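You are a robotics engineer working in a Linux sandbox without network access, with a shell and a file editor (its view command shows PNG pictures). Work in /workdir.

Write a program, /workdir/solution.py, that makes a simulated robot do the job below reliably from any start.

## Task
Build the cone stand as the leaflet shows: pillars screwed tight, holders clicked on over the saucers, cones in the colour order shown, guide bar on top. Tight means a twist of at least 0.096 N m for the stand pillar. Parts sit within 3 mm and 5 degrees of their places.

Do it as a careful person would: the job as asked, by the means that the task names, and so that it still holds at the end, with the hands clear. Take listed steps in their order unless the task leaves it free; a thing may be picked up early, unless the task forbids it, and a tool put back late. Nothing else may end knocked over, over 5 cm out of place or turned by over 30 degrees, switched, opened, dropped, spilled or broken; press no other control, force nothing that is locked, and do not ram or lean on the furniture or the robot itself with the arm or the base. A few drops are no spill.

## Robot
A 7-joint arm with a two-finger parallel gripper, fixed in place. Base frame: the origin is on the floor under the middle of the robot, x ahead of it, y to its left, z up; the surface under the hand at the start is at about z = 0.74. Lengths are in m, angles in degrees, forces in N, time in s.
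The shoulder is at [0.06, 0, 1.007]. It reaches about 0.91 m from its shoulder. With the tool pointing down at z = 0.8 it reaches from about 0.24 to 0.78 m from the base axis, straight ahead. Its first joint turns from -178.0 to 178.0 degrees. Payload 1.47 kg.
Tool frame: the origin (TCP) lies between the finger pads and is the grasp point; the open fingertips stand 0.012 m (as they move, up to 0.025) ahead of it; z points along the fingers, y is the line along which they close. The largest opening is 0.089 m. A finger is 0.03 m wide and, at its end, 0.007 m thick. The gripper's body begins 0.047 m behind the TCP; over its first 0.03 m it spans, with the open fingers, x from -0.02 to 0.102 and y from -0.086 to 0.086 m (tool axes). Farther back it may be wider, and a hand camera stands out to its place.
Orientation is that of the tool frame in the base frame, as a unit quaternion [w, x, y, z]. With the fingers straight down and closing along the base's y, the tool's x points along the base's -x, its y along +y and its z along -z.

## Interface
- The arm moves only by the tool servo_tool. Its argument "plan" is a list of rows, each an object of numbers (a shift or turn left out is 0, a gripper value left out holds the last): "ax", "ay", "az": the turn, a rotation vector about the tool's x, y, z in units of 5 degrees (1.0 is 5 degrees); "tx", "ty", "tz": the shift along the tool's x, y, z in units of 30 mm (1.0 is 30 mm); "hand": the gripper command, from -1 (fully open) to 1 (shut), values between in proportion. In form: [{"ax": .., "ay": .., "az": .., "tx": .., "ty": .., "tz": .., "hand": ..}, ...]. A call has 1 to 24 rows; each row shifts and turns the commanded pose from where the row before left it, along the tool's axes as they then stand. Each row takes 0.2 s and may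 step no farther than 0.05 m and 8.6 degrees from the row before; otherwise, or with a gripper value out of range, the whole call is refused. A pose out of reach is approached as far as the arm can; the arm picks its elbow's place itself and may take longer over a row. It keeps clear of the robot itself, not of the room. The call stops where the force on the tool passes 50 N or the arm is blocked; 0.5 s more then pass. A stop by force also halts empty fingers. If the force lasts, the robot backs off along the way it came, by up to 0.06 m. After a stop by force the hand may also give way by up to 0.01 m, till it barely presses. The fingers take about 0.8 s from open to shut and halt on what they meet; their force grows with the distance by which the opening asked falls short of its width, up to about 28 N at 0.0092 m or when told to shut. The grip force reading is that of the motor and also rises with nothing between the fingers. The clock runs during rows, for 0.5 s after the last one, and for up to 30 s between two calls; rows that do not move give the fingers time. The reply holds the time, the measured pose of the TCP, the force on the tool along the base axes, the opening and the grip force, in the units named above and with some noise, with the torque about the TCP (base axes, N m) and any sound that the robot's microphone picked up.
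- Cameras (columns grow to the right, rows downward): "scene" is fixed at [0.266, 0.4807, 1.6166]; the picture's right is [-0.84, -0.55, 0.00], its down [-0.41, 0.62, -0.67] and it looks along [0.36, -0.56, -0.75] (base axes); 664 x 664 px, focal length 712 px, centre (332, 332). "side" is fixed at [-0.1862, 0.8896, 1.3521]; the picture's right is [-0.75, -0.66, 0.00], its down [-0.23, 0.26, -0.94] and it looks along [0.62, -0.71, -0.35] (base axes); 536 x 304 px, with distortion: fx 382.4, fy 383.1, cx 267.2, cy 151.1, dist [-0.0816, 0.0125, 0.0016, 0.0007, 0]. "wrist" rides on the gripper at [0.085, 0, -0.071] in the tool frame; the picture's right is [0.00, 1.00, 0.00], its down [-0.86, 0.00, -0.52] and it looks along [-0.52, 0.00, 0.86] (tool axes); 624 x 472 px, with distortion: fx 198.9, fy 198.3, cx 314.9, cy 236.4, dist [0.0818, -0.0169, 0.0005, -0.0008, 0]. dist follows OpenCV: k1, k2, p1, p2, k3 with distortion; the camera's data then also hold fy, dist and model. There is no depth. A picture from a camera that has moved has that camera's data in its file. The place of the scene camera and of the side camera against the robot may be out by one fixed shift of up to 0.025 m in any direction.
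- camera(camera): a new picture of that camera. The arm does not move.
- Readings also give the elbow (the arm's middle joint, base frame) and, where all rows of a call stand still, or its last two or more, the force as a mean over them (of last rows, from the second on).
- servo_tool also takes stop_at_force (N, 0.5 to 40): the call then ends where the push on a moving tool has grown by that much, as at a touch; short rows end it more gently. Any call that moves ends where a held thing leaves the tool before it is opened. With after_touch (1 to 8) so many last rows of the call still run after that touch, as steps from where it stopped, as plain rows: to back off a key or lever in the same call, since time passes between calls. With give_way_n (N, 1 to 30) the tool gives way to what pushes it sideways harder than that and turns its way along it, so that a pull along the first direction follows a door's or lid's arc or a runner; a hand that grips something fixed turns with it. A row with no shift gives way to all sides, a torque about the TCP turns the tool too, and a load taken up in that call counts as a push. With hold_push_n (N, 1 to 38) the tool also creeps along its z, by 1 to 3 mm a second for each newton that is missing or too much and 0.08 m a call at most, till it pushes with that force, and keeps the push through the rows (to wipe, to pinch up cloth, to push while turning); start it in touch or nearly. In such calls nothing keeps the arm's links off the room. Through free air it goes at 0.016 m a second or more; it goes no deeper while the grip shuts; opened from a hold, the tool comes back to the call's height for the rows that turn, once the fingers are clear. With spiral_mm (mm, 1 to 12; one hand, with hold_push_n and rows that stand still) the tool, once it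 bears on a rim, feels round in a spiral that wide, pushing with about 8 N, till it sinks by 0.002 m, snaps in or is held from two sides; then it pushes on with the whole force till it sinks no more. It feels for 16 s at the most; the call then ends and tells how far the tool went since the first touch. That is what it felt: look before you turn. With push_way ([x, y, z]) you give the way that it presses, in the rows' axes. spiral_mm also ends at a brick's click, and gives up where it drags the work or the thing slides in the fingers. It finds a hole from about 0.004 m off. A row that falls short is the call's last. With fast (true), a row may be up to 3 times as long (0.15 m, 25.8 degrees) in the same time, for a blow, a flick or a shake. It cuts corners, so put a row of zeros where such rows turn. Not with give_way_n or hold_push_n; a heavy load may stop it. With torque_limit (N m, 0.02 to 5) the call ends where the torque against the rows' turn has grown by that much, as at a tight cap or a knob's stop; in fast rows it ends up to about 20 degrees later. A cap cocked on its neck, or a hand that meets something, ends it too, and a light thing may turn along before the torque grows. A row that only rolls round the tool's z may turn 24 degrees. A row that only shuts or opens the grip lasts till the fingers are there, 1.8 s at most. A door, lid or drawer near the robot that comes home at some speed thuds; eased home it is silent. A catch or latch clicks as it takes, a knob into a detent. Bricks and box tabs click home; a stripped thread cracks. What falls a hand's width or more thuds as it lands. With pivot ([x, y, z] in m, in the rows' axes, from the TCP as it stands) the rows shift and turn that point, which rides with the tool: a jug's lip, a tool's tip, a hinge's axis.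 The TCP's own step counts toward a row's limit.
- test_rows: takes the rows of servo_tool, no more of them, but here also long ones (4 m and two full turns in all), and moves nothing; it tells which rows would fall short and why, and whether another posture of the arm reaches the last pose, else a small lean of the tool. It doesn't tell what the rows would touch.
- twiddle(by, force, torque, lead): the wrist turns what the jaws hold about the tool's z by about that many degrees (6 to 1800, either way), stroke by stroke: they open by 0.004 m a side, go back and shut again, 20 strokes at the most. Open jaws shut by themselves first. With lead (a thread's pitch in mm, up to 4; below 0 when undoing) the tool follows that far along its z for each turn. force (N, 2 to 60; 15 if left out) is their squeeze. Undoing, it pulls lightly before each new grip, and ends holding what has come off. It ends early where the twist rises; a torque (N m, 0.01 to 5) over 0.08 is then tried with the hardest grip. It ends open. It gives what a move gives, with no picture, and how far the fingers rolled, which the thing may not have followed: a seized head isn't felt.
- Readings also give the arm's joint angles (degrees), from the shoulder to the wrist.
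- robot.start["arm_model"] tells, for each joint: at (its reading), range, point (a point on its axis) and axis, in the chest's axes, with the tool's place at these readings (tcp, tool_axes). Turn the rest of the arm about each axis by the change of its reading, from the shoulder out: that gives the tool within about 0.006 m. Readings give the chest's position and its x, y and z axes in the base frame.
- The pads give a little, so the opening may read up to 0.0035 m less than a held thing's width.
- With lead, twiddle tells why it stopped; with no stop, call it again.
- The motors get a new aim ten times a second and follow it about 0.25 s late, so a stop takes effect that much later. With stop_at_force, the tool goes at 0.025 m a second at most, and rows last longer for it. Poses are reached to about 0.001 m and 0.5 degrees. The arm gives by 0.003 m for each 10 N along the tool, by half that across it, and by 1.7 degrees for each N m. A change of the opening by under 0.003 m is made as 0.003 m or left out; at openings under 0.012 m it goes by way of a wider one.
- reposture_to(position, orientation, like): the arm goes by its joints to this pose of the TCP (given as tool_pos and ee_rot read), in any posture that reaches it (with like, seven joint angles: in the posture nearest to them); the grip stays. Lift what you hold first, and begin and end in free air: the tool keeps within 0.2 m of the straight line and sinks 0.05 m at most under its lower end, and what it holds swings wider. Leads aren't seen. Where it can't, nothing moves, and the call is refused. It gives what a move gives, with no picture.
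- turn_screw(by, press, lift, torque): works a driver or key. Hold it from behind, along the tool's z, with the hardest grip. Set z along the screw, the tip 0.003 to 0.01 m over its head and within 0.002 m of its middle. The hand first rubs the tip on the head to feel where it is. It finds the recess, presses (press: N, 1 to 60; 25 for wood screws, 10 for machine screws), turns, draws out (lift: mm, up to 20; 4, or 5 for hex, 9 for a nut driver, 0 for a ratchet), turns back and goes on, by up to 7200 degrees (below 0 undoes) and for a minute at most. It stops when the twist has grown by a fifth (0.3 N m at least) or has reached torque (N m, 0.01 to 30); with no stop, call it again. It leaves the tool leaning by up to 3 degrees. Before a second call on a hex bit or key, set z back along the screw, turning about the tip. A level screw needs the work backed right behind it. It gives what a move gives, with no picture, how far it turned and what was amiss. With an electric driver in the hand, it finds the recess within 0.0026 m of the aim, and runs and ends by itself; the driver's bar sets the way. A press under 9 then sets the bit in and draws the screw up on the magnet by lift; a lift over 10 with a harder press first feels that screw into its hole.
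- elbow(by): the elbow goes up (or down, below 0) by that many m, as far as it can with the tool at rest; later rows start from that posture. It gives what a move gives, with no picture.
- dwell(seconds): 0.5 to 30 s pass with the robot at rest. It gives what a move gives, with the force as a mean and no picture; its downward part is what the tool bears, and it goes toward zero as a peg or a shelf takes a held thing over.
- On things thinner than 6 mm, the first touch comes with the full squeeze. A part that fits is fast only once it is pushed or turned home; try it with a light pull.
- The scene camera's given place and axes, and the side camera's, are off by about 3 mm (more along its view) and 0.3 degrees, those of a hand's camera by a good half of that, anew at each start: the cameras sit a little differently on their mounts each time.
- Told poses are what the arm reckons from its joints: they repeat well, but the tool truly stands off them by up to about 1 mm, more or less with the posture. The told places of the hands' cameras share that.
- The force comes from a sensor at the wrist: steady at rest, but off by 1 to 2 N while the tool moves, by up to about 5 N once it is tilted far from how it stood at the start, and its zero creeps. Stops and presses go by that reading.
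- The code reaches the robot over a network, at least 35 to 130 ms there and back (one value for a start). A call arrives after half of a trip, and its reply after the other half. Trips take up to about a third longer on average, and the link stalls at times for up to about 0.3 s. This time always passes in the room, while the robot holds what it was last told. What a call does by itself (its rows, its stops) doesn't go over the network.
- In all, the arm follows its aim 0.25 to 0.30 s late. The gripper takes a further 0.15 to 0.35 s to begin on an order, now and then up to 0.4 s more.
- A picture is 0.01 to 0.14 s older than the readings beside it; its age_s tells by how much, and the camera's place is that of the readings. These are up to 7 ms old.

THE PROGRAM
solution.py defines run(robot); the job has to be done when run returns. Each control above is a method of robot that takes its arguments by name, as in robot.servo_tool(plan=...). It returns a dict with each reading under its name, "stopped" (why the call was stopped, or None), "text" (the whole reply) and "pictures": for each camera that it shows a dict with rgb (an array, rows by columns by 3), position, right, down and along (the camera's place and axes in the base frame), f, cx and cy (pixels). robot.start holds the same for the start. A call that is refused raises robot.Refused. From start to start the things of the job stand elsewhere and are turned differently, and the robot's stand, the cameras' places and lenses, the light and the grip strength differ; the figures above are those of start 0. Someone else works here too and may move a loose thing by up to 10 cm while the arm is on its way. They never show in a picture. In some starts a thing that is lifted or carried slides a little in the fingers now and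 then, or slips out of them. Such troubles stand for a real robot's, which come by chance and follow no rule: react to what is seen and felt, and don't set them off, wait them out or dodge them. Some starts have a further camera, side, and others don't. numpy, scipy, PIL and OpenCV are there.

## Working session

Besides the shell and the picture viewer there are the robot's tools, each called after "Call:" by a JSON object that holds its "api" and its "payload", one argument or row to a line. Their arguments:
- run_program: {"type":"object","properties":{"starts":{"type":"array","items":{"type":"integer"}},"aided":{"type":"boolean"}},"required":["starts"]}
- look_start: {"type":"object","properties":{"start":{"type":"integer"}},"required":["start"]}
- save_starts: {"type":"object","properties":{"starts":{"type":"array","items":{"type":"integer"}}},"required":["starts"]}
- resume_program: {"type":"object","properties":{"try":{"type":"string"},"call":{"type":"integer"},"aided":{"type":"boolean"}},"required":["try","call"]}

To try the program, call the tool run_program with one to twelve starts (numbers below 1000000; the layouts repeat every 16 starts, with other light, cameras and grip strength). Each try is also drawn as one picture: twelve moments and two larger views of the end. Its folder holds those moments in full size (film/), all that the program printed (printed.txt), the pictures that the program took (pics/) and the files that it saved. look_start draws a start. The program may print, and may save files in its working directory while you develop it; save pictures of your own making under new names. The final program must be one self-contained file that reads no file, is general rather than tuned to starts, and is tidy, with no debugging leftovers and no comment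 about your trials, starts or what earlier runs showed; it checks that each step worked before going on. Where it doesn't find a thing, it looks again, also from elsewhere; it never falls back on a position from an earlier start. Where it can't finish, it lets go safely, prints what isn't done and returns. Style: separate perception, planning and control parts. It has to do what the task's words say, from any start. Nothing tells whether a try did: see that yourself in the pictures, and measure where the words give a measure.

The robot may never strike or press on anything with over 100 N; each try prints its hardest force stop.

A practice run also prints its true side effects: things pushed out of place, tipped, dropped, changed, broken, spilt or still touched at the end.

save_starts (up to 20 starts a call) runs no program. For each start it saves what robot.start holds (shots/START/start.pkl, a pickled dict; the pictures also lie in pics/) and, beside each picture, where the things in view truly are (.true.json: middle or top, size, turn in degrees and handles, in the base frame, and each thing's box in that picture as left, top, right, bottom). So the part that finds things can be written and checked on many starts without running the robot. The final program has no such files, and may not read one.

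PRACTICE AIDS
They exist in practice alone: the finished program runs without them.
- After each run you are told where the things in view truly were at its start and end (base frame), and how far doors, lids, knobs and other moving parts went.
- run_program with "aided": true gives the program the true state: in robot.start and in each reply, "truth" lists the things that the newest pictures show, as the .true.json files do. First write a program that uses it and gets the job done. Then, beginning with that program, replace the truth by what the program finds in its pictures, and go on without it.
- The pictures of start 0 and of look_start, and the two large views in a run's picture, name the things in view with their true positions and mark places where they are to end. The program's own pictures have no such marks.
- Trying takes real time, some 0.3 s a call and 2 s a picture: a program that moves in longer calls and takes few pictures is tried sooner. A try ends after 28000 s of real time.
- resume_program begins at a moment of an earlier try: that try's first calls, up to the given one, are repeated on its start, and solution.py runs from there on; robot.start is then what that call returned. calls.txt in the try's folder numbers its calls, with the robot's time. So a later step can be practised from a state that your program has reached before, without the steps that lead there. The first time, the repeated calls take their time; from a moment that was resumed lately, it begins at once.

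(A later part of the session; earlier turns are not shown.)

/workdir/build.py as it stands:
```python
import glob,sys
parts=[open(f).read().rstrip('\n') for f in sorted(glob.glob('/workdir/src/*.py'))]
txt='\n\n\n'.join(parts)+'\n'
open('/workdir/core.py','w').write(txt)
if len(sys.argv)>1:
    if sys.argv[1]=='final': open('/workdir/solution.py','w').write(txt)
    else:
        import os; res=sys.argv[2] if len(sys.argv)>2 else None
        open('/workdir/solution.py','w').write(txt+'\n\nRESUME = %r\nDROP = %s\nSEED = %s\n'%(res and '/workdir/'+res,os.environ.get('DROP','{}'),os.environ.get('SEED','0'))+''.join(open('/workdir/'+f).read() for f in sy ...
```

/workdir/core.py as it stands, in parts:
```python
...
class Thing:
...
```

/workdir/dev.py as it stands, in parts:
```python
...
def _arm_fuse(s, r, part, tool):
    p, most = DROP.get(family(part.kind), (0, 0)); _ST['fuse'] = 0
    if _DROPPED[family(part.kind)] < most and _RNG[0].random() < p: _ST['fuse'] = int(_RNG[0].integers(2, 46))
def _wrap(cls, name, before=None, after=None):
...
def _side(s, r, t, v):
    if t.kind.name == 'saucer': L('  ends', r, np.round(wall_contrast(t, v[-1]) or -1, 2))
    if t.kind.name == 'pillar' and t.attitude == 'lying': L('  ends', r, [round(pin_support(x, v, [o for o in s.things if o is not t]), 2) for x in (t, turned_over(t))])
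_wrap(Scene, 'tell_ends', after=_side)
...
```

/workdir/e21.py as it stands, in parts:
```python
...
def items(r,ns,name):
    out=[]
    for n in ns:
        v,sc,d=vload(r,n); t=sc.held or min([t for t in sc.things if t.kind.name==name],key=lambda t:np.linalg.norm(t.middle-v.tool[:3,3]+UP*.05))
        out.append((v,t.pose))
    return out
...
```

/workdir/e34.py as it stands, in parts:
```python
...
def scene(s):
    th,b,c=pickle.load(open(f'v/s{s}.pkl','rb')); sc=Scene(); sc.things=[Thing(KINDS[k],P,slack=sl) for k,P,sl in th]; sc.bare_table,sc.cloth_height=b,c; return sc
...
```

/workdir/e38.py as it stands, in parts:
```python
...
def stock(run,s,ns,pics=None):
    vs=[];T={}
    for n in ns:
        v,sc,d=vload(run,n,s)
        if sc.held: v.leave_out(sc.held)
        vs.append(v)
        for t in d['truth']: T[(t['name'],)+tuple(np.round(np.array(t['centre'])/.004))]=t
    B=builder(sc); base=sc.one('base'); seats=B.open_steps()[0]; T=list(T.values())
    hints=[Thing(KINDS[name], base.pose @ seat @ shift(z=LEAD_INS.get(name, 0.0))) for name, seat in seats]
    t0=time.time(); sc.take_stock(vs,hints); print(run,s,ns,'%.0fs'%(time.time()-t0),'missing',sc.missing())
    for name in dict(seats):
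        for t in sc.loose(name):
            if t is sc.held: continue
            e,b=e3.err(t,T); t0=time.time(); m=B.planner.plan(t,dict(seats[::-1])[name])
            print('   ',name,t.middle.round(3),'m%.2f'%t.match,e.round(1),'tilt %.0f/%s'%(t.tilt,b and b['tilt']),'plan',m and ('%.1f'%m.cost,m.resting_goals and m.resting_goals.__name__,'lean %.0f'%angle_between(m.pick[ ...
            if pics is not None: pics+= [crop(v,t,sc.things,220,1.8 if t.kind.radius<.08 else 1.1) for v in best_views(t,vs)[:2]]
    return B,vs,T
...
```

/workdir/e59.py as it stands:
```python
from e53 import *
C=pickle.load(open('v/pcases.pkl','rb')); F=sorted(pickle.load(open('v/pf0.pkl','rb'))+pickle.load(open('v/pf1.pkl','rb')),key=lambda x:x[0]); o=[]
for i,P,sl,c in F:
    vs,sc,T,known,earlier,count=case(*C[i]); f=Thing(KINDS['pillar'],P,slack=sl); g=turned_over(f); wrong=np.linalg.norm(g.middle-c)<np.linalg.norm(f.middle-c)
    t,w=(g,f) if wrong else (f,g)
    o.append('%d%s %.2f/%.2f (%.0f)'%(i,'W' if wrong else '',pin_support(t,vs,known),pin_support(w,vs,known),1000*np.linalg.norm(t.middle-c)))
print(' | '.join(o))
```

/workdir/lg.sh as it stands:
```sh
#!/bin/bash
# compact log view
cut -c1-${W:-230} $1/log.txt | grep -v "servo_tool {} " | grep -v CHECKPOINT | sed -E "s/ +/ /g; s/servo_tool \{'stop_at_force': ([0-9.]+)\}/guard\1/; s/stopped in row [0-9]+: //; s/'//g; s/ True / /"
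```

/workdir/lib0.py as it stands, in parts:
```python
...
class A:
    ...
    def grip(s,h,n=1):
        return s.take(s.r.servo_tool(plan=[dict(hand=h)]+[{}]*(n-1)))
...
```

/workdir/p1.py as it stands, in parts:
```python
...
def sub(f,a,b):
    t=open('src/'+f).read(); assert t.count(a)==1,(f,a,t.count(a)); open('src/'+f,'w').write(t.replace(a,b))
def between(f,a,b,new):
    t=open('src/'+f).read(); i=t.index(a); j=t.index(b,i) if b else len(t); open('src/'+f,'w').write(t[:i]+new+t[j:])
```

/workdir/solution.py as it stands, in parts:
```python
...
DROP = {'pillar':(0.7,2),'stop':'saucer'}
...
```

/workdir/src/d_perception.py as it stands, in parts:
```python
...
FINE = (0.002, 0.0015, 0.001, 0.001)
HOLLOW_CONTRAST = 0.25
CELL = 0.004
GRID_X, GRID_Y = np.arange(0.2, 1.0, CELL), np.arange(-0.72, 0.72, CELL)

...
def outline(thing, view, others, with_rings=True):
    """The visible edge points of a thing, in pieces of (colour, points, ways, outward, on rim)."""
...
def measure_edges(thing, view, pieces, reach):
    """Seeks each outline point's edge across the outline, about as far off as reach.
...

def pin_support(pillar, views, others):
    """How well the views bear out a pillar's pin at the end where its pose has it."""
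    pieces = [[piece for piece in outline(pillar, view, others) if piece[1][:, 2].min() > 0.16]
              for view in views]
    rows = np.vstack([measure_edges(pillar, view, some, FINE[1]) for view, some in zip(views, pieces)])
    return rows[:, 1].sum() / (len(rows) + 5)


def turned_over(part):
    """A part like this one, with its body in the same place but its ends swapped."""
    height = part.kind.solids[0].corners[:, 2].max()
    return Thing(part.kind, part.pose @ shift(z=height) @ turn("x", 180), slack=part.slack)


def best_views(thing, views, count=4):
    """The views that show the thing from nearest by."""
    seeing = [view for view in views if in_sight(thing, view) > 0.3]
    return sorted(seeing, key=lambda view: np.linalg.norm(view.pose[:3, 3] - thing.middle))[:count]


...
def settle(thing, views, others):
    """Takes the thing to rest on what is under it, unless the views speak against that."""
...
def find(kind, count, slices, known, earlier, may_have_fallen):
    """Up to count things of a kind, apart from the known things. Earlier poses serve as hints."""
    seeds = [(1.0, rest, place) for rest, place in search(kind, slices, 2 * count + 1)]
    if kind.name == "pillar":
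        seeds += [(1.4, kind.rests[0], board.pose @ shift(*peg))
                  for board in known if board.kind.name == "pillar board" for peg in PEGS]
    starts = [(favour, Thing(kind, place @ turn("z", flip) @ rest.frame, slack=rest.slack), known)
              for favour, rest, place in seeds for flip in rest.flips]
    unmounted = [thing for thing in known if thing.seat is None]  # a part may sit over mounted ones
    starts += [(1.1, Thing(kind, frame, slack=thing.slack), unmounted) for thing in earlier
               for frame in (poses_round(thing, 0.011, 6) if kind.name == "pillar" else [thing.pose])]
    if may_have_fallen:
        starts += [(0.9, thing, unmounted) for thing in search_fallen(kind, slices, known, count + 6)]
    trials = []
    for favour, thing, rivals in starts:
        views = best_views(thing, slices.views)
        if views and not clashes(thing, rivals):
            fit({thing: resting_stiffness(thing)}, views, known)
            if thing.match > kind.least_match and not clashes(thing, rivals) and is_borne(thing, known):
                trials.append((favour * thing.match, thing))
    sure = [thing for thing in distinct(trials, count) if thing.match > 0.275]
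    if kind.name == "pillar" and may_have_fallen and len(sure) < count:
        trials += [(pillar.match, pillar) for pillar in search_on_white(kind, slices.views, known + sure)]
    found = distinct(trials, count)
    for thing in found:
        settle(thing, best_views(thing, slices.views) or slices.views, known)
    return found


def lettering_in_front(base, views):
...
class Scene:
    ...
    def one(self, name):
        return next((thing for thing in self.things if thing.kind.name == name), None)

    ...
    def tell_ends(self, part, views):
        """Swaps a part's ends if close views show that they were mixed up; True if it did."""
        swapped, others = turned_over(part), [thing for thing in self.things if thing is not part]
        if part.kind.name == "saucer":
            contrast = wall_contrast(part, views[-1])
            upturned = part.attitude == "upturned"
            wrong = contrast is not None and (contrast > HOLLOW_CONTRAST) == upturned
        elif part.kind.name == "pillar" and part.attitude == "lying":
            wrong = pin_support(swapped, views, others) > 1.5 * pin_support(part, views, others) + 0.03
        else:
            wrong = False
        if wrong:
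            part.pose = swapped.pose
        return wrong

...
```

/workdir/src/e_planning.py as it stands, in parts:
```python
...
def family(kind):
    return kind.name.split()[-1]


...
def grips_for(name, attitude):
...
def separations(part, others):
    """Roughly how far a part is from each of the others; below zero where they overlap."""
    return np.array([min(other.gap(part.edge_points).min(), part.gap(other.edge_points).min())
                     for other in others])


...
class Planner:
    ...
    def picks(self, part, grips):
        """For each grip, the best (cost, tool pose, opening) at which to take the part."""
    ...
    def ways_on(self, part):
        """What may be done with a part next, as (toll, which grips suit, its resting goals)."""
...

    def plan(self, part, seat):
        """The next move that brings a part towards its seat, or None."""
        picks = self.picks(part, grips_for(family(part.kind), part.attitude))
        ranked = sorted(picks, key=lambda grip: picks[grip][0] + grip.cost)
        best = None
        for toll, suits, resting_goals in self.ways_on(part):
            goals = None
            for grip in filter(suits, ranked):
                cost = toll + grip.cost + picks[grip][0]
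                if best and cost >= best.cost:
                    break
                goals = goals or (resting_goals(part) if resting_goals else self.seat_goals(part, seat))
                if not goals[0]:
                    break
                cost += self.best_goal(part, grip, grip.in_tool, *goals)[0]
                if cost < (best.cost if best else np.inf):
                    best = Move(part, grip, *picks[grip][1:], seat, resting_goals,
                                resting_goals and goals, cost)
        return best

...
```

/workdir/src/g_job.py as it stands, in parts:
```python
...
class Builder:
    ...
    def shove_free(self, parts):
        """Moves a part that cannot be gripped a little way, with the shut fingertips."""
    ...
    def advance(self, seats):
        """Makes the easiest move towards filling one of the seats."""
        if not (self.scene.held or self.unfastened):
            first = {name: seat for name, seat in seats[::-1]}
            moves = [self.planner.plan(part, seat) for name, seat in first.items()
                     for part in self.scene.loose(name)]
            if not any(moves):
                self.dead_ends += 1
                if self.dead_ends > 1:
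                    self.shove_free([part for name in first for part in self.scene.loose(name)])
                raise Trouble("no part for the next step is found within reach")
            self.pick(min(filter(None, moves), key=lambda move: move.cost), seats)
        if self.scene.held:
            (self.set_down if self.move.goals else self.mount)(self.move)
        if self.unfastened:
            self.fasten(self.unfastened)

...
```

```bash
cd /workdir && cat > p2.py <<'E'
from p1 import *
f='d_perception.py'
between(f,'def pin_support(','def turned_over(','''def pin_lead(pillar, views, others):
    """How much better the views bear out a pillar's pin where its pose has it than at the other end."""
    shares = []
    for way in (pillar, turned_over(pillar)):
        pins = [[piece for piece in outline(way, view, others) if piece[1][:, 2].min() > 0.16]
                for view in views]
        rows = np.vstack([measure_edges(way, view, pin, FINE[1]) for view, pin in zip(views, pins)])
        shares.append((rows[:, 1].sum() + 5 * UNSEEN_PIN) / (len(rows) + 5))
    return shares[0] - shares[1]


''')
sub(f,'''HOLLOW_CONTRAST = 0.25
''','''HOLLOW_CONTRAST = 0.25
UNSEEN_PIN = 0.22  # between the shares of a pin's outline that meet edges with and without a pin
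''')
sub(f,'''            wrong = pin_support(swapped, views, others) > 1.5 * pin_support(part, views, others) + 0.03
''','''            wrong = pin_lead(part, views, others) < -0.1
''')
sub(f,'''        swapped, others = turned_over(part), [thing for thing in self.things if thing is not part]
''','''        others = [thing for thing in self.things if thing is not part]
''')
sub(f,'''            part.pose = swapped.pose
''','''            part.pose = turned_over(part).pose
''')
sub(f,'''        settle(thing, best_views(thing, slices.views) or slices.views, known)
''','''        settle(thing, best_views(thing, slices.views) or slices.views, known)
        if kind.name == "pillar" and thing.attitude == "lying":
            thing.pose = thing.pose if pin_lead(thing, slices.views, known) > 0 else turned_over(thing).pose
''')
f='e_planning.py'
sub(f,'''    def plan(self, part, seat):
''','''    def choose_seat(self, part, seats):
        """The first of some seats that no other loose part lies in the way of, if there is one."""
        loose = [thing for thing in self.scene.things
                 if thing.kind.loose and thing.seat is None and thing is not part]

        def is_blocked(seat):
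            seated = Thing(part.kind, self.scene.one("base").pose @ seat)
            return bool((separations(seated, loose) < 0.002).any())

        return min(seats, key=is_blocked)

    def plan(self, part, seat):
''')
f='g_job.py'
sub(f,'''            first = {name: seat for name, seat in seats[::-1]}
            moves = [self.planner.plan(part, seat) for name, seat in first.items()
                     for part in self.scene.loose(name)]
''','''            parts = [part for name in dict(seats) for part in self.scene.loose(name)]
            moves = [self.planner.plan(part, [seat for name, seat in seats if name == part.kind.name])
                     for part in parts]
''')
sub(f,'''self.shove_free([part for name in first for part in self.scene.loose(name)])''','''self.shove_free(parts)''')
f='e_planning.py'
between(f,'    def choose_seat(','        picks = self.picks(part, grips_for(family(part.kind), part.attitude))\n        ranked','''    def is_blocked(self, seat, part):
        """Whether another loose part lies where a part would be on a seat."""
        seated = Thing(part.kind, self.scene.one("base").pose @ seat)
        others = [thing for thing in self.scene.things
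                  if thing.kind.loose and thing.seat is None and thing is not part]
        return bool((separations(seated, others) < 0.002).any())

    def plan(self, part, seats):
        """The next move that brings a part towards the first clear one of some seats, or None."""
        seat = min(seats, key=lambda seat: self.is_blocked(seat, part))
''')
sub(f,'''        best = None
        for toll, suits, resting_goals in self.ways_on(part):
            goals = None
''','''        best, blocked = None, self.is_blocked(seat, part)
        for toll, suits, resting_goals in self.ways_on(part):
            goals = None
''')
sub(f,'''cost = toll + grip.cost + picks[grip][0]''','''cost = toll + grip.cost + picks[grip][0] + 8.0 * blocked''')
E
python p2.py; grep -n "planner.plan(\|pl.plan(" *.py | cut -c1-60; sed -i 's/B.planner.plan(t,dict(seats\[::-1\])\[name\])/B.planner.plan(t,[s for n,s in seats if n==name])/' e38.py; grep -n "pl.plan(" e34.py; python - <<'E'
t=open('/workdir/dev.py').read()
t=t.replace("[round(pin_support(x, v, [o for o in s.things if o is not t]), 2) for x in (t, turned_over(t))]","'%.2f' % pin_lead(t, v, [o for o in s.things if o is not t])")
open('/workdir/dev.py','w').write(t)
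E
sed -i "s/pin_support(t,vs,known),pin_support(w,vs,known)/pin_lead(t,vs,known),0/" e59.py; timeout 300 python e59.py; sed -n 20,34p e34.py
```

```text
core.py:2487:            moves = [self.planner.plan(part, se
dev_pil.py:7:            B.pick(B.planner.plan(part, seats[0
e16.py:12:            ms=[m for m in (pl.plan(p,seat) for p 
e34.py:21:        ms=[pl.plan(p,s) for n,s in first.items() 
e36.py:15:        B=builder(sc); m=B.planner.plan(t,B.open_s
e38.py:16:            e,b=e3.err(t,T); t0=time.time(); m=B.p
e46.py:9:    pl.plan(sc.loose(n)[0],shift(*SPINDLES[0],0.02)
e47.py:6:    B=ck(38,39,98); sc,pl=B.scene,B.planner; p=sc.l
e49.py:2:B=ck(39,51,72); sc,pl=B.scene,B.planner; p=sc.loose
e50.py:8:        if pl.plan(t,seat): out.append('GRIP'); bre
p2.py:50:            moves = [self.planner.plan(part, seat) 
p2.py:53:            moves = [self.planner.plan(part, [seat 
solution.py:2487:            moves = [self.planner.plan(part
21:        ms=[pl.plan(p,s) for n,s in first.items() for p in sc.loose(n)]
0 0.23/0.00 (1) | 2 0.13/0.00 (1) | 3 0.04/0.00 (1) | 4 0.07/0.00 (2) | 5W 0.13/0.00 (1) | 5 0.25/0.00 (1) | 6 0.31/0.00 (1) | 7 0.32/0.00 (1) | 9 0.20/0.00 (2) | 10 0.33/0.00 (3) | 11 0.22/0.00 (2) | 12W 0.25/0.00 (1) | 14 0.26/0.00 (2) | 15 0.30/0.00 (2) | 16 0.32/0.00 (1) | 17 0.31/0.00 (1) | 18 0.31/0.00 (1) | 19 0.34/0.00 (1) | 20 0.06/0.00 (2) | 21 0.25/0.00 (2) | 22 0.36/0.00 (1) | 23 0.19/0.00 (0) | 26 0.19/0.00 (1) | 27 0.22/0.00 (1) | 28 0.25/0.00 (1) | 29 0.23/0.00 (1) | 30 0.26/0.00 (1) | 31 0.33/0.00 (1) | 32 0.05/0.00 (1) | 33 0.10/0.00 (1) | 34 0.29/0.00 (1) | 35 0.41/0.00 (1) | 37 0.37/0.00 (1) | 37 0.22/0.00 (10) | 39W 0.30/0.00 (1) | 40W 0.22/0.00 (1) | 41W 0.20/0.00 (1) | 42 0.23/0.00 (2) | 44 0.21/0.00 (1) | 45 0.39/0.00 (1) | 46 0.34/0.00 (0) | 46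 0.35/0.00 (1)
        seats=B.open_steps()[0]; first={n:s for n,s in seats[::-1]}
        ms=[pl.plan(p,s) for n,s in first.items() for p in sc.loose(n)]
        if not any(ms): log.append('NO PLAN '+seats[0][0]); return False
        m=min(filter(None,ms),key=lambda m:m.cost); p=m.part
        if go(pl,st,tool,lifted(m.pick,m.pick[2,3]+.11),m.opening,[m.pick,lifted(m.pick,m.pick[2,3]+.04)],log) is None: log.append('NO ROUTE to'); return False
        p.pose=m.pick@m.grip.in_tool; sc.grasp(p,m.pick); goal=pl.goal_of(m)
        if goal is None: log.append('NO GOAL'); return False
        t=goal@inverse(sc.in_tool); nm=family(p.kind); e=0 if m.goals else ENTRY_HEIGHTS[nm]-m.seat[2,3]
        legs=go(pl,st,lifted(m.pick,m.pick[2,3]+.04),lifted(t,t[2,3]+e+.035),m.grip.width,[t,lifted(t,t[2,3]+.07)],log)
        if legs is None: log.append('NO ROUTE'); return False
        low=max(apply(x@sc.in_tool,p.kind.corners)[:,2].min() for l in legs for x in l)-TABLE
        log.append('%s%s%.1f^%d'%(nm[:3],'*' if m.goals else '',m.cost,low*100))
        sc.release(t); p.pose=goal; tool=lifted(t,t[2,3]+.07)
        if not m.goals:
            p.seat=inverse(sc.one('base').pose)@goal
```

```bash
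cd /workdir && sed -i 's/ms=\[pl.plan(p,s) for n,s in first.items() for p in sc.loose(n)\]/ms=[pl.plan(p,[s for k,s in seats if k==n]) for n in first for p in sc.loose(n)]/' e34.py && (timeout 400 python e34.py 0 3 > a.log 2>&1 & timeout 400 python e34.py 5 9 > b.log 2>&1; wait); cat a.log b.log | cut -c1-260; python - <<'E'
t=open('/workdir/dev.py').read()
t=t.replace("int(_RNG[0].integers(2, 46))","int(_RNG[0].integers(2, 36 if DROP.get('stop') else 46))")
open('/workdir/dev.py','w').write(t)
E
DROP="{'pillar':(0.85,2),'stop':'saucer'}" SEED=2 python build.py dev.py; awk 'length>105 {print FILENAME": "FNR}' src/*.py
```

```text
0 True 34s pil0.0^10 pil1.6^5 sau1.8^14 sau1.3^10 sau1.8^12 hol*4.2^4 hol0.8^10 hol*3.6^4 hol0.2^10 [J6 5 J7 117] [J6 4 J7 154] hol*5.0^3 hol0.8^10 con0.2^10 con0.7^10 con0.7^10 bar0.6^23
3 True 35s pil0.0^5 pil0.5^6 sau1.8^12 sau1.2^10 sau1.7^12 hol*3.6^3 hol0.8^10 hol*5.0^13 hol*3.4^3 hol0.2^10 hol*5.3^4 hol*3.5^3 hol0.8^10 con0.1^10 con0.6^10 con*6.5^5 con*3.1^4 con0.7^10 bar0.2^23
5 True 35s pil0.0^6 pil1.6^5 sau1.8^10 sau1.2^10 sau2.0^10 hol*3.6^4 hol0.6^10 hol*5.0^3 hol*3.5^3 hol0.2^10 hol*5.0^4 hol*3.4^3 hol0.8^10 con0.2^10 con0.6^16 con0.8^10 bar0.5^23
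9 True 34s pil0.0^6 pil1.0^6 sau1.6^12 sau1.2^10 sau1.8^12 hol*3.6^3 hol0.8^10 hol*5.0^4 hol*3.4^3 hol0.2^10 hol*6.0^4 hol*3.4^4 hol0.8^10 con0.7^10 con0.7^10 con*3.5^9 con0.2^10 bar0.2^23
src/d_perception.py: 701
src/d_perception.py: 706
```

Call:
{"api": "run_program", "payload": {
  "starts": [65,69,71,72,74,75],
  "aided": true
}}

```text
start 65: the program ran to its end; ended at 1154 s after 609 calls; force stops 0; side effects: none; picture: runs/042_start65/film.png
truly, at the start (base frame, m): cone stand base middle [0.625, -0.085, 0.774], turned 91.0 degrees; cone saucer middle [0.469, 0.21, 0.755], turned -62.0 degrees; overlocker cone middle [0.704, 0.279, 0.799], turned 50.0 degrees; cone saucer middle [0.575, 0.147, 0.755], turned 91.0 degrees; overlocker cone middle [0.413, 0.362, 0.763], turned 43.0 degrees; cone saucer middle [0.69, 0.146, 0.755], turned -60.0 degrees; overlocker cone middle [0.555, 0.254, 0.799], turned 173.0 degrees; thread guide bar middle [0.617, -0.455, 0.761], turned 0.0 degrees; stand pillar middle [0.637, -0.385, 0.839], turned 90.0 degrees; stand pillar middle [0.717, -0.385, 0.839], turned 90.0 degrees; cone holder middle [0.67, -0.328, 0.764], turned -124.0 degrees; cone holder middle [0.517, -0.242, 0.755], turned 60.0 degrees; cone holder middle [0.564, -0.367, 0.764], turned 120.0 degrees
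truly, at the end (base frame, m): cone stand base middle [0.624, -0.085, 0.774], turned 91.0 degrees; cone saucer middle [0.469, 0.21, 0.755], turned -62.0 degrees; overlocker cone middle [0.704, 0.279, 0.799], turned 50.0 degrees; cone saucer middle [0.575, 0.147, 0.755], turned 91.0 degrees; overlocker cone middle [0.413, 0.362, 0.763], turned 43.0 degrees; cone saucer middle [0.69, 0.146, 0.755], turned -60.0 degrees; overlocker cone middle [0.555, 0.254, 0.799], turned 173.0 degrees; thread guide bar middle [0.617, -0.455, 0.761], turned 0.0 degrees; stand pillar middle [0.622, -0.213, 0.846], turned 139.0 degrees; stand pillar middle [0.617, 0.043, 0.846], turned 37.0 degrees; cone holder middle [0.673, -0.33, 0.764], turned -62.0 degrees; cone holder middle [0.517, -0.242, 0.755], turned 60.0 degrees; cone holder middle [0.563, -0.368, 0.764], turned 169.0 degrees; cone parts board middle [0.608, 0.213, 0.744], turned -90.0 degrees; cone stand leaflet middle [0.865, -0.089, 0.873], turned -90.0 degrees; blue sample shorts middle [0.599, 0.443, 0.771], its own corners (two of the hem, then the upper outer ends) [[0.558, 0.403, 0.741], [0.685, 0.431, 0.742], [0.65, 0.481, 0.741], [0.514, 0.49, 0.741]], the middle of its top edge [0.603, 0.551, 0.744], 23% lying open
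112 T the pillar is not where it was
187 T the pillar did not go on
286 T the pillar did not go on
393 T the pillar did not go on
472 T the pillar did not go on
583 T the pillar did not go on
RuntimeError: stopped as asked at saucer
end 609 {'pillar': 2}

start 69: the program ran to its end; ended at 589 s after 164 calls; force stops 0; side effects: none; picture: runs/042_start69/film.png
truly, at the start (base frame, m): cone stand base middle [0.556, -0.03, 0.774], turned 175.0 degrees; cone saucer middle [0.475, 0.096, 0.754], turned 56.0 degrees; overlocker cone middle [0.734, 0.297, 0.799], turned -2.0 degrees; cone saucer middle [0.617, 0.15, 0.755], turned 90.0 degrees; overlocker cone middle [0.497, 0.21, 0.799], turned -18.0 degrees; cone saucer middle [0.723, 0.209, 0.755], turned 61.0 degrees; overlocker cone middle [0.617, 0.25, 0.799], turned 90.0 degrees; thread guide bar middle [0.617, -0.455, 0.761], turned 0.0 degrees; stand pillar middle [0.637, -0.385, 0.839], turned 90.0 degrees; stand pillar middle [0.717, -0.385, 0.839], turned 90.0 degrees; cone holder middle [0.668, -0.298, 0.764], turned -66.0 degrees; cone holder middle [0.511, -0.197, 0.755], turned -163.0 degrees; cone holder middle [0.62, -0.22, 0.755], turned 66.0 degrees; cone parts board middle [0.617, 0.2, 0.744], turned -90.0 degrees
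truly, at the end (base frame, m): cone stand base middle [0.556, -0.03, 0.774], turned 174.0 degrees; cone saucer middle [0.475, 0.096, 0.754], turned 56.0 degrees; overlocker cone middle [0.734, 0.297, 0.799], turned -2.0 degrees; cone saucer middle [0.617, 0.15, 0.755], turned 90.0 degrees; overlocker cone middle [0.497, 0.21, 0.799], turned -18.0 degrees; cone saucer middle [0.723, 0.209, 0.755], turned 61.0 degrees; overlocker cone middle [0.617, 0.25, 0.799], turned 90.0 degrees; thread guide bar middle [0.617, -0.455, 0.761], turned 0.0 degrees; stand pillar middle [0.683, -0.047, 0.846], turned 153.0 degrees; stand pillar middle [0.428, -0.022, 0.846], turned 74.0 degrees; cone holder middle [0.668, -0.298, 0.764], turned -66.0 degrees; cone holder middle [0.511, -0.197, 0.755], turned -163.0 degrees; cone holder middle [0.62, -0.22, 0.755], turned 66.0 degrees; cone parts board middle [0.617, 0.2, 0.744], turned -90.0 degrees
36 T the part is held back
62 T no part for the next step is found within reach
RuntimeError: stopped as asked at saucer
end 164 {'pillar': 2}

start 71: the program ran to its end; ended at 1059 s after 498 calls; force stops 0; side effects: none; picture: runs/042_start71/film.png
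truly, at the start (base frame, m): cone stand base middle [0.557, 0.048, 0.774], turned 5.0 degrees; cone saucer middle [0.521, 0.221, 0.755], turned 158.0 degrees; overlocker cone middle [0.746, 0.373, 0.799], turned -123.0 degrees; cone saucer middle [0.617, 0.25, 0.755], turned 90.0 degrees; overlocker cone middle [0.487, 0.335, 0.799], turned -132.0 degrees; cone saucer middle [0.712, 0.25, 0.755], turned 90.0 degrees; overlocker cone middle [0.618, 0.456, 0.775], turned 4.0 degrees; thread guide bar middle [0.617, -0.355, 0.761], turned 0.0 degrees; stand pillar middle [0.637, -0.285, 0.839], turned 90.0 degrees; stand pillar middle [0.717, -0.285, 0.839], turned 90.0 degrees; cone holder middle [0.495, -0.266, 0.764], turned -87.0 degrees; cone holder middle [0.606, -0.183, 0.764], turned 39.0 degrees; cone holder middle [0.566, -0.259, 0.764], turned 73.0 degrees
truly, at the end (base frame, m): cone stand base middle [0.558, 0.049, 0.774], turned 5.0 degrees; cone saucer middle [0.521, 0.221, 0.755], turned 158.0 degrees; overlocker cone middle [0.746, 0.373, 0.799], turned -123.0 degrees; cone saucer middle [0.617, 0.25, 0.755], turned 90.0 degrees; overlocker cone middle [0.487, 0.335, 0.799], turned -132.0 degrees; cone saucer middle [0.712, 0.25, 0.755], turned 90.0 degrees; overlocker cone middle [0.618, 0.456, 0.775], turned 4.0 degrees; thread guide bar middle [0.617, -0.355, 0.761], turned 0.0 degrees; stand pillar middle [0.685, 0.065, 0.846], turned 164.0 degrees; stand pillar middle [0.43, 0.043, 0.846], turned 101.0 degrees; cone holder middle [0.492, -0.266, 0.764], turned -149.0 degrees; cone holder middle [0.608, -0.185, 0.764], turned -20.0 degrees; cone holder middle [0.568, -0.259, 0.764], turned 24.0 degrees; cone stand leaflet middle [0.862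, 0.01, 0.873], turned -90.0 degrees; cone parts board middle [0.617, 0.3, 0.744], turned -90.0 degrees; pillar parts board middle [0.617, -0.28, 0.749], turned -90.0 degrees
117 T the pillar did not go on
180 T the base is not where it was
201 T the pillar did not go on
258 T there is no clear way for the hand
409 T the pillar did not go on
434 T the pillar did not go on
RuntimeError: stopped as asked at saucer
end 498 {'pillar': 2}

start 72: the program ran to its end; ended at 710 s after 289 calls; force stops 0; side effects: none; picture: runs/042_start72/film.png
truly, at the start (base frame, m): cone stand base middle [0.557, -0.019, 0.774], turned -88.0 degrees; cone saucer middle [0.529, 0.222, 0.755], turned 170.0 degrees; overlocker cone middle [0.744, 0.326, 0.799], turned -64.0 degrees; cone saucer middle [0.688, 0.154, 0.755], turned 1.0 degrees; overlocker cone middle [0.428, 0.403, 0.763], turned 33.0 degrees; cone saucer middle [0.709, 0.232, 0.755], turned -81.0 degrees; overlocker cone middle [0.617, 0.3, 0.799], turned 90.0 degrees; thread guide bar middle [0.617, -0.405, 0.761], turned 0.0 degrees; stand pillar middle [0.637, -0.335, 0.839], turned 90.0 degrees; stand pillar middle [0.717, -0.335, 0.839], turned 90.0 degrees; cone holder middle [0.592, -0.199, 0.755], turned 116.0 degrees; cone holder middle [0.504, -0.192, 0.755], turned 103.0 degrees; cone holder middle [0.565, -0.289, 0.764], turned 115.0 degrees; pillar parts board middle [0.617, -0.33, 0.749], turned -90.0 degrees
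truly, at the end (base frame, m): cone stand base middle [0.557, -0.019, 0.774], turned -88.0 degrees; cone saucer middle [0.529, 0.222, 0.755], turned 170.0 degrees; overlocker cone middle [0.744, 0.326, 0.799], turned -64.0 degrees; cone saucer middle [0.688, 0.154, 0.755], turned 1.0 degrees; overlocker cone middle [0.428, 0.403, 0.763], turned 33.0 degrees; cone saucer middle [0.709, 0.232, 0.755], turned -81.0 degrees; overlocker cone middle [0.617, 0.3, 0.799], turned 90.0 degrees; thread guide bar middle [0.617, -0.405, 0.761], turned 0.0 degrees; stand pillar middle [0.558, 0.109, 0.846], turned 171.0 degrees; stand pillar middle [0.565, -0.147, 0.846], turned -40.0 degrees; cone holder middle [0.592, -0.199, 0.755], turned 116.0 degrees; cone holder middle [0.504, -0.192, 0.755], turned 103.0 degrees; cone holder middle [0.564, -0.29, 0.764], turned 165.0 degrees; pillar parts board middle [0.617, -0.33, 0.749], turned -90.0 degrees; cone stand leaflet middle [0.862, -0.039, 0.873], turned -90.0 degrees
69 T the part is held back
96 T the pillar could not be fastened
210 T the pillar did not go on
236 T the pillar did not go on
RuntimeError: stopped as asked at saucer
end 289 {'pillar': 2}

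start 74: the program ran to its end; ended at 1170 s after 715 calls; force stops 0; side effects: stand pillar1 is still touched; picture: runs/042_start74/film.png
truly, at the start (base frame, m): cone stand base middle [0.572, 0.097, 0.774], turned 4.0 degrees; cone saucer middle [0.491, 0.309, 0.755], turned -58.0 degrees; overlocker cone middle [0.736, 0.417, 0.799], turned 123.0 degrees; cone saucer middle [0.599, 0.285, 0.755], turned 93.0 degrees; overlocker cone middle [0.493, 0.42, 0.799], turned 82.0 degrees; cone saucer middle [0.697, 0.26, 0.755], turned 49.0 degrees; overlocker cone middle [0.598, 0.392, 0.799], turned -71.0 degrees; thread guide bar middle [0.62, -0.311, 0.761], turned 0.0 degrees; stand pillar middle [0.641, -0.241, 0.839], turned 90.0 degrees; stand pillar middle [0.721, -0.242, 0.839], turned 90.0 degrees; cone holder middle [0.529, -0.06, 0.755], turned -47.0 degrees; cone holder middle [0.587, -0.207, 0.764], turned -44.0 degrees; cone holder middle [0.672, -0.137, 0.764], turned 7.0 degrees; cone parts board middle [0.617, 0.35, 0.744], turned -90.0 degrees
truly, at the end (base frame, m): cone stand base middle [0.572, 0.097, 0.774], turned 4.0 degrees; cone saucer middle [0.491, 0.309, 0.755], turned -58.0 degrees; overlocker cone middle [0.736, 0.417, 0.799], turned 123.0 degrees; cone saucer middle [0.599, 0.285, 0.755], turned 93.0 degrees; overlocker cone middle [0.493, 0.42, 0.799], turned 82.0 degrees; cone saucer middle [0.697, 0.26, 0.755], turned 49.0 degrees; overlocker cone middle [0.598, 0.392, 0.799], turned -71.0 degrees; thread guide bar middle [0.626, -0.312, 0.761], turned -3.0 degrees; stand pillar middle [0.337, 0.079, 0.756], turned -63.0 degrees; stand pillar middle [0.44, 0.094, 0.846], turned 108.0 degrees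; cone holder middle [0.529, -0.06, 0.755], turned -47.0 degrees; cone holder middle [0.585, -0.209, 0.764], turned -106.0 degrees; cone holder middle [0.672, -0.14, 0.764], turned -55.0 degrees; cone parts board middle [0.617, 0.35, 0.744], turned -90.0 degrees; pillar parts board middle [0.62, -0.237, 0.749], turned -90.0 degrees; cone stand leaflet middle [0.867, 0.053, 0.873], turned -90.0 degrees
91 T the base is not where it was
182 T the pillar did not go on
301 T the pillar did not go on
391 T the pillar did not go on
476 T the pillar could not be fastened
554 T the pillar did not go on
640 T the pillar did not go on
715 T the pillar did not go on
RuntimeError: stuck
end 715 {'pillar': 2}

start 75: the program ran to its end; ended at 574 s after 204 calls; force stops 0; side effects: none; picture: runs/042_start75/film.png
truly, at the start (base frame, m): cone stand base middle [0.589, 0.012, 0.774], turned -110.0 degrees; cone saucer middle [0.522, 0.25, 0.755], turned 90.0 degrees; overlocker cone middle [0.741, 0.334, 0.799], turned -41.0 degrees; cone saucer middle [0.617, 0.25, 0.755], turned 90.0 degrees; overlocker cone middle [0.522, 0.35, 0.799], turned 90.0 degrees; cone saucer middle [0.7, 0.224, 0.755], turned -108.0 degrees; overlocker cone middle [0.604, 0.322, 0.799], turned -84.0 degrees; thread guide bar middle [0.62, -0.365, 0.761], turned 0.0 degrees; stand pillar middle [0.64, -0.295, 0.839], turned 90.0 degrees; stand pillar middle [0.72, -0.296, 0.839], turned 90.0 degrees; cone holder middle [0.508, -0.28, 0.764], turned -75.0 degrees; cone holder middle [0.579, -0.229, 0.764], turned -161.0 degrees; cone holder middle [0.669, -0.247, 0.764], turned -62.0 degrees; pillar parts board middle [0.62, -0.29, 0.749], turned -90.0 degrees
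truly, at the end (base frame, m): cone stand base middle [0.59, 0.012, 0.774], turned -110.0 degrees; cone saucer middle [0.522, 0.25, 0.755], turned 90.0 degrees; overlocker cone middle [0.741, 0.334, 0.799], turned -41.0 degrees; cone saucer middle [0.617, 0.25, 0.755], turned 90.0 degrees; overlocker cone middle [0.522, 0.35, 0.799], turned 90.0 degrees; cone saucer middle [0.7, 0.224, 0.755], turned -108.0 degrees; overlocker cone middle [0.604, 0.322, 0.799], turned -84.0 degrees; thread guide bar middle [0.62, -0.365, 0.761], turned 0.0 degrees; stand pillar middle [0.638, 0.131, 0.846], turned -50.0 degrees; stand pillar middle [0.551, -0.11, 0.846], turned 75.0 degrees; cone holder middle [0.505, -0.281, 0.764], turned -137.0 degrees; cone holder middle [0.58, -0.231, 0.764], turned -98.0 degrees; cone holder middle [0.667, -0.248, 0.764], turned -111.0 degrees; cone parts board middle [0.617, 0.3, 0.744], turned -90.0 degrees; cone stand leaflet middle [0.873, -0.003, 0.873], turned -91.0 degrees
RuntimeError: stopped as asked at saucer
end 204 {'pillar': 2}
```

```bash
cd /workdir && for s in 74 65; do echo == $s; W=130 ./lg.sh runs/042_start$s | awk '/lowered/ {printf "%s ", $5; next} /guard|reposture|STOCK|refine| pillar m0.* \[ ?0\.[0-9]+ +-?0/ {if(!/held/)next} {print ""; printf "%s", $0}' | sed -E 's/ <- .*tilt [0-9]+\/[0-9]+/ /; s/track base/base/; s/^ ?([0-9]+) [0-9.]+/\1/' | grep -v "^$" | sed -n 8,75p | cut -c1-190; done
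```

```text
== 74
49 PICK pillar [ 0.721 -0.242 0.839] mount cost 0.5 lean 7 w 0.017-0.5 
58 v22 held s0.31 pillar m0.38 err [-1.2 -0.3 0.2] tilt 0/0 
59 DROPPED pillar [0.5663, -0.0292, 0.9396]
60 TROUBLE a move was stopped: test drop
75 PICK pillar [0.636 0.031 0.762] mount cost 1.3 lean 31 w 0.018
80 ends False 0.09-0.3 
87 v31 held s0.13 pillar m0.15 err [-0.2 3.1 -3.8] tilt 93/81 
91 v32 held s0.13 pillar m0.18 err [ 1.5 -3.9 3.7] tilt 0/12 
91 v32 track False base m0.49 err [-0.5 -0.6 -0. ] tilt 0/0 yaw 0.1
91 TROUBLE the base is not where it was
95 v33 held s0.18 pillar m0.23 err [-2.6 2.7 -3.1] tilt 86/74 
97 v34 held s0.18 pillar m0.23 err [-3.8 1.2 -2.9] tilt 86/74 
99 v35 held s0.20 pillar m0.23 err [-3.7 -0.3 -3.3] tilt 86/75 
102 v36 held s0.13 pillar m0.18 err [ 0.7 -3.2 2.9] tilt 0/12 
102 v36 base m0.14 err [-0.8 1.6 -0.1] tilt 0/0 yaw 0.10.0 
105 v37 held s0.13 pillar m0.18 err [ 1.1 -3.3 2.8] tilt 0/12 
105 v37 base m0.12 err [-0.6 1.7 -0.2] tilt 0/0 yaw 0.16.2 6.1 6.0 5.9 5.7 5.9 5.9 6.0 5.9 5.4 5.6 5.7 5.6 5.6 5.3 5.6 5.2 5.2 5.7 5.6 
182 TROUBLE the pillar did not go on
185 v38 held s0.17 pillar m0.23 err [ 4.3 -3.3 2.5] tilt 1/15 -0.7 
190 v39 held s0.15 pillar m0.20 err [ 4.4 -3.5 3.2] tilt 0/15 .7 
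207 PICK pillar [0.261 0.371 0.749] mount cost 1.7 lean 40 w 0.018
215 ends False -0.010.2 
220 v48 held s0.25 pillar m0.29 err [-1.8 0.5 0.7] tilt 90/90 
223 v49 held s0.29 pillar m0.29 err [1. 1.5 1. ] tilt 16/0 
223 v49 base m0.51 err [-1. -0.9 -0.1] tilt 0/0 yaw -0.0
225 v50 held s0.30 pillar m0.30 err [1. 2.1 0.6] tilt 0/16 
225 v50 base m0.48 err [-1.2 -0.7 -0.2] tilt 0/0 yaw -0.02.6 2.7 2.4 2.1 1.9 1.8 1.5 1.5 1.6 1.1 0.6 0.6 0.4 0.4 0.6 0.3 0.3 0.2 0.8 0.1 
301 TROUBLE the pillar did not go on
304 v51 held s0.22 pillar m0.21 err [-3.2 -2.4 0.9] tilt 13/21 
304 v51 base m0.50 err [-1.4 -0.6 -0.2] tilt 0/0 yaw 0.0
306 v52 held s0.21 pillar m0.21 err [ 7.1 6.8 -10.6] tilt 1/9 
306 v52 base m0.42 err [-1.2 -0.6 -0.2] tilt 0/0 yaw 0.00.4 0.6 -0.0 0.4 0.4 -0.4 0.5 0.9 -0.6 0.1 -0.1 -0.0 0.6 0.1 -0.1 -1.0 0.5 -0.2 0.5 1.0 
391 TROUBLE the pillar did not go on
394 v53 held s0.31 pillar m0.28 err [16.4 -0.4 -2.4] tilt 16/10 
396 v54 held s0.28 pillar m0.28 err [15.2 -0.3 -6.8] tilt 0/26 .0 
412 PICK pillar [ 0.417 -0.294 0.763] mount cost 1.0 lean 31 w 0.018
417 ends False 0.07-0.7 
424 v63 held s0.19 pillar m0.19 err [-3.4 0.7 2.6] tilt 80/81 
427 v64 held s0.17 pillar m0.17 err [-2.5 -2.7 -3.7] tilt 0/2 
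427 v64 base m0.48 err [-0.8 -0.8 -0.1] tilt 0/0 yaw -0.0-0.6 
429 v65 held s0.18 pillar m0.20 err [ 2.3 3.1 -8.9] tilt 0/2 
429 v65 base m0.46 err [-0.9 -0.8 -0.2] tilt 0/0 yaw -0.03.5 3.4 3.4 3.0 3.1 3.1 -0.2 
467 v66 base m0.42 err [ 0. -0.4 -0.2] tilt 0/0 yaw 0.1-0.8 
472 twiddle {by: 1800, force: 15, torque: 0.13, lead: 1.25} [0.4452, 0.0923, 0.9009] F [-0.1, 0.1, -0.1] w 0.
473 twiddle {by: 1800, force: 15, torque: 0.13, lead: 1.25} [0.4452, 0.0923, 0.9009] F [0.0, 0.2, 0.1] w 0.0 
474 twiddle {by: 1800, force: 15, torque: 0.13, lead: 1.25} [0.4452, 0.0923, 0.9009] F [-0.2, 0.3, -0.1] w 0.
475 twiddle {by: 1800, force: 15, torque: 0.13, lead: 1.25} [0.4452, 0.0923, 0.9009] F [0.0, 0.2, 0.0] w 0.0 
476 twiddle {by: 1800, force: 15, torque: 0.13, lead: 1.25} [0.4452, 0.0923, 0.9009] F [-0.1, 0.2, 0.0] w 0.0
476 TROUBLE the pillar could not be fastened
491 MISSED stand pillar [0.338, 0.079, 0.756] 96
491 PICK pillar [0.447 0.201 0.757] mount cost 1.5 lean 46 w 0.018
497 ends False 0.130.6 
502 v75 held s0.27 pillar m0.32 err [-0. -0.7 -1.4] tilt 97/97 
505 v76 held s0.31 pillar m0.35 err [ 2.1 -1.1 0.5] tilt 1/1 
505 v76 base m0.42 err [-0.9 -0.2 -0.1] tilt 0/0 yaw 0.1-0.0 
508 v77 held s0.30 pillar m0.33 err [ 2.3 -1.5 0.1] tilt 0/2 
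508 v77 base m0.41 err [-0.9 -0.2 -0.1] tilt 0/0 yaw 0.012.2 12.4 12.3 12.5 12.5 12.1 12.1 12.3 12.3 11.4 3.0 
554 TROUBLE the pillar did not go on
558 v78 held s0.20 pillar m0.20 err [4.2 4.9 2.2] tilt 1/6 
558 v78 base m0.54 err [-0.9 -0.4 -0.1] tilt 0/0 yaw -0.00.7 
563 v79 held s0.27 pillar m0.25 err [ 8.8 11. 4.5] tilt 20/5 
563 v79 base m0.49 err [-1.2 -0.4 -0.2] tilt 0/0 yaw -0.10.2 -0.0 0.1 0.4 0.2 -0.3 -0.2 0.5 -0.7 0.1 0.2 -0.2 -0.1 0.6 0.3 0.1 -0.1 -0.5 -0.4 0.8 
640 TROUBLE the pillar did not go on
645 v80 held s0.25 pillar m0.24 err [ 7.1 12.6 -1.1] tilt 0/25 -0.1 
648 v81 held s0.25 pillar m0.24 err [ 7.1 12.7 -0.8] tilt 0/25 .0 
664 PICK pillar [0.331 0.328 0.749] mount cost 1.3 lean 40 w 0.018
670 ends False 0.17-0.3 
675 v90 held s0.24 pillar m0.28 err [0.2 0.8 0. ] tilt 90/90 
== 65
48 twiddle {by: 1800, force: 15, torque: 0.13, lead: 1.25} [0.6221, -0.2126, 0.9021] F [0.0, -0.2, 0.0] w 0.
50 v15 base m0.40 err [-0.8 0.5 -0.1] tilt 0/0 yaw 0.1
50 PICK pillar [ 0.718 -0.384 0.839] mount cost 1.6 lean 20 w 0.0170.5 
60 v18 held s0.31 pillar m0.40 err [ 0. 0.7 -0.5] tilt 0/0 
61 DROPPED pillar [0.6704, -0.0562, 0.9425]
62 TROUBLE a move was stopped: test drop
76 PICK pillar [ 0.737 -0.011 0.749] rest cost 5.0 lean 30 w 0.018
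82 ends False 0.05-0.1 
89 v27 held s0.33 pillar m0.50 err [-0.6 1.3 0.4] tilt 90/90 
90 DROPPED pillar [0.4781, -0.0214, 0.8538]
91 TROUBLE a move was stopped: test drop
106 PICK pillar [0.477 0.001 0.749] mount cost 1.5 lean 40 w 0.018
112 TROUBLE the pillar is not where it was
126 PICK pillar [ 0.425 -0.005 0.749] mount cost 1.5 lean 40 w 0.018
133 ends False 0.461.1 
137 v44 held s0.13 pillar m0.16 err [ 0.3 -1.2 1.6] tilt 97/90 
140 v45 held s0.15 pillar m0.20 err [-0.8 2.2 -1.1] tilt 0/7 
140 v45 base m0.30 err [-1.1 2.3 -0.1] tilt 0/0 yaw -0.10.5 
142 v46 held s0.14 pillar m0.21 err [-0.6 2.1 -1.6] tilt 0/7 
142 v46 base m0.23 err [-1. 2.3 -0.2] tilt 0/0 yaw -0.111.4 11.1 11.3 11.1 11.2 11.1 11.0 11.2 11.1 10.9 10.8 11.2 2.0 
187 TROUBLE the pillar did not go on
194 v47 held s0.16 pillar m0.21 err [1.1 0. 0.5] tilt 18/7 
194 v47 base m0.32 err [-0.8 2.2 -0.3] tilt 0/0 yaw -0.1
196 v48 held s0.17 pillar m0.24 err [0.4 0.1 0.5] tilt 0/11 
196 v48 base m0.28 err [-0.7 1.9 -0.3] tilt 0/0 yaw -0.14.4 4.3 4.1 4.0 4.0 4.0 4.1 3.7 3.5 3.6 3.5 3.5 3.3 3.3 3.1 3.1 2.9 2.7 2.7 2.8 
286 TROUBLE the pillar did not go on
291 v49 held s0.16 pillar m0.23 err [ 0.6 1.5 -0.1] tilt 0/16 -0.0 
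293 v50 held s0.16 pillar m0.24 err [0.4 2.4 0. ] tilt 0/16 .1 
309 PICK pillar [ 0.381 -0.255 0.749] mount cost 1.7 lean 40 w 0.018
314 ends False 0.19-0.3 
318 v59 held s0.32 pillar m0.37 err [ 0.8 0.8 -1.4] tilt 89/90 
321 v60 held s0.34 pillar m0.41 err [1.2 1.9 0.5] tilt 0/1 
321 v60 base m0.49 err [-0.3 0.6 -0. ] tilt 0/0 yaw 0.00.4 
326 v61 held s0.30 pillar m0.34 err [0.4 2.1 0.3] tilt 0/1 
326 v61 base m0.54 err [-0.4 0.5 -0.1] tilt 0/0 yaw -0.012.3 12.5 12.4 12.2 12.0 12.2 12.2 12.3 11.9 11.9 12.1 12.1 11.5 12.1 12.1 12.2 2.9 
393 TROUBLE the pillar did not go on
396 v62 held s0.19 pillar m0.21 err [ 1.8 2.6 -0.4] tilt 0/7 
396 v62 base m0.49 err [-0.3 0.4 -0.1] tilt 0/0 yaw -0.0-0.2 
398 v63 held s0.18 pillar m0.21 err [ 5.5 8.6 -8.1] tilt 2/7 
398 v63 base m0.54 err [-0.4 0.4 -0.1] tilt 0/0 yaw -0.0-0.3 0.4 1.0 -0.1 0.0 0.0 -0.9 -0.4 -0.2 0.2 0.1 -0.1 -0.8 -0.5 -0.2 -0.5 -0.6 0.0 -0.1 0.1 
472 TROUBLE the pillar did not go on
475 v64 held s0.20 pillar m0.23 err [ 14.3 8.3 -13.6] tilt 1/6 .1 
477 v65 held s0.20 pillar m0.24 err [ 15.1 8.2 -12.8] tilt 0/5 -0.7 
492 MISSED stand pillar [0.456, -0.062, 0.83] 0
492 PICK pillar [ 0.457 -0.061 0.84 ] mount cost 0.0 lean 0 w 0.0170.7 
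502 v74 held s0.20 pillar m0.24 err [4.9 0.4 8.3] tilt 0/0 
504 v75 held s0.29 pillar m0.32 err [4.8 0.6 8.6] tilt 0/1 
504 v75 base m0.49 err [ 0.1 1.5 -0. ] tilt 0/0 yaw -0.10.3 
506 v76 held s0.30 pillar m0.32 err [-0.3 0.1 4.1] tilt 4/0 
506 v76 base m0.50 err [ 0.3 0.9 -0. ] tilt 0/0 yaw -0.116.5 16.7 16.5 16.7 16.3 16.1 16.2 16.1 16.0 15.8 15.8 15.7 15.8 15.8 15.6 15.9 15.8 15.7 15.7 15.7 
583 TROUBLE the pillar did not go on
588 v77 held s0.35 pillar m0.38 err [0.5 1.1 1.3] tilt 5/4 
588 v77 base m0.46 err [ 0.3 1.4 -0.1] tilt 0/0 yaw -0.00.4 
591 v78 held s0.36 pillar m0.40 err [0.4 1. 0.5] tilt 0/1 
591 v78 base m0.52 err [ 0.4 1.4 -0.2] tilt 0/0 yaw -0.013.1 9.1 
603 v79 base m0.53 err [ 0.9 1.1 -0.2] tilt 0/0 yaw 0.10.2 
606 twiddle {by: 1800, force: 15, torque: 0.13, lead: 1.25} [0.6169, 0.0436, 0.902] F [-0.3, -0.2, -0.1] w 0.
607 twiddle {by: 1800, force: 15, torque: 0.13, lead: 1.25} [0.6173, 0.0436, 0.9013] F [-0.6, -0.1, -0.1] w 0
609 v80 base m0.52 err [ 0.8 1.2 -0.2] tilt 0/0 yaw 0.1
Traceback (most recent call last):
 File "solution.py", line 2664, in run
 try: _run(robot)
 ~~~~^^^^^^^
 File "solution.py", line 2544, in run
 builder.build()
 ~~~~~~~~~~~~~^^
 File "solution.py", line 2527, in build
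 self.advance(self.open_steps()[0])
```

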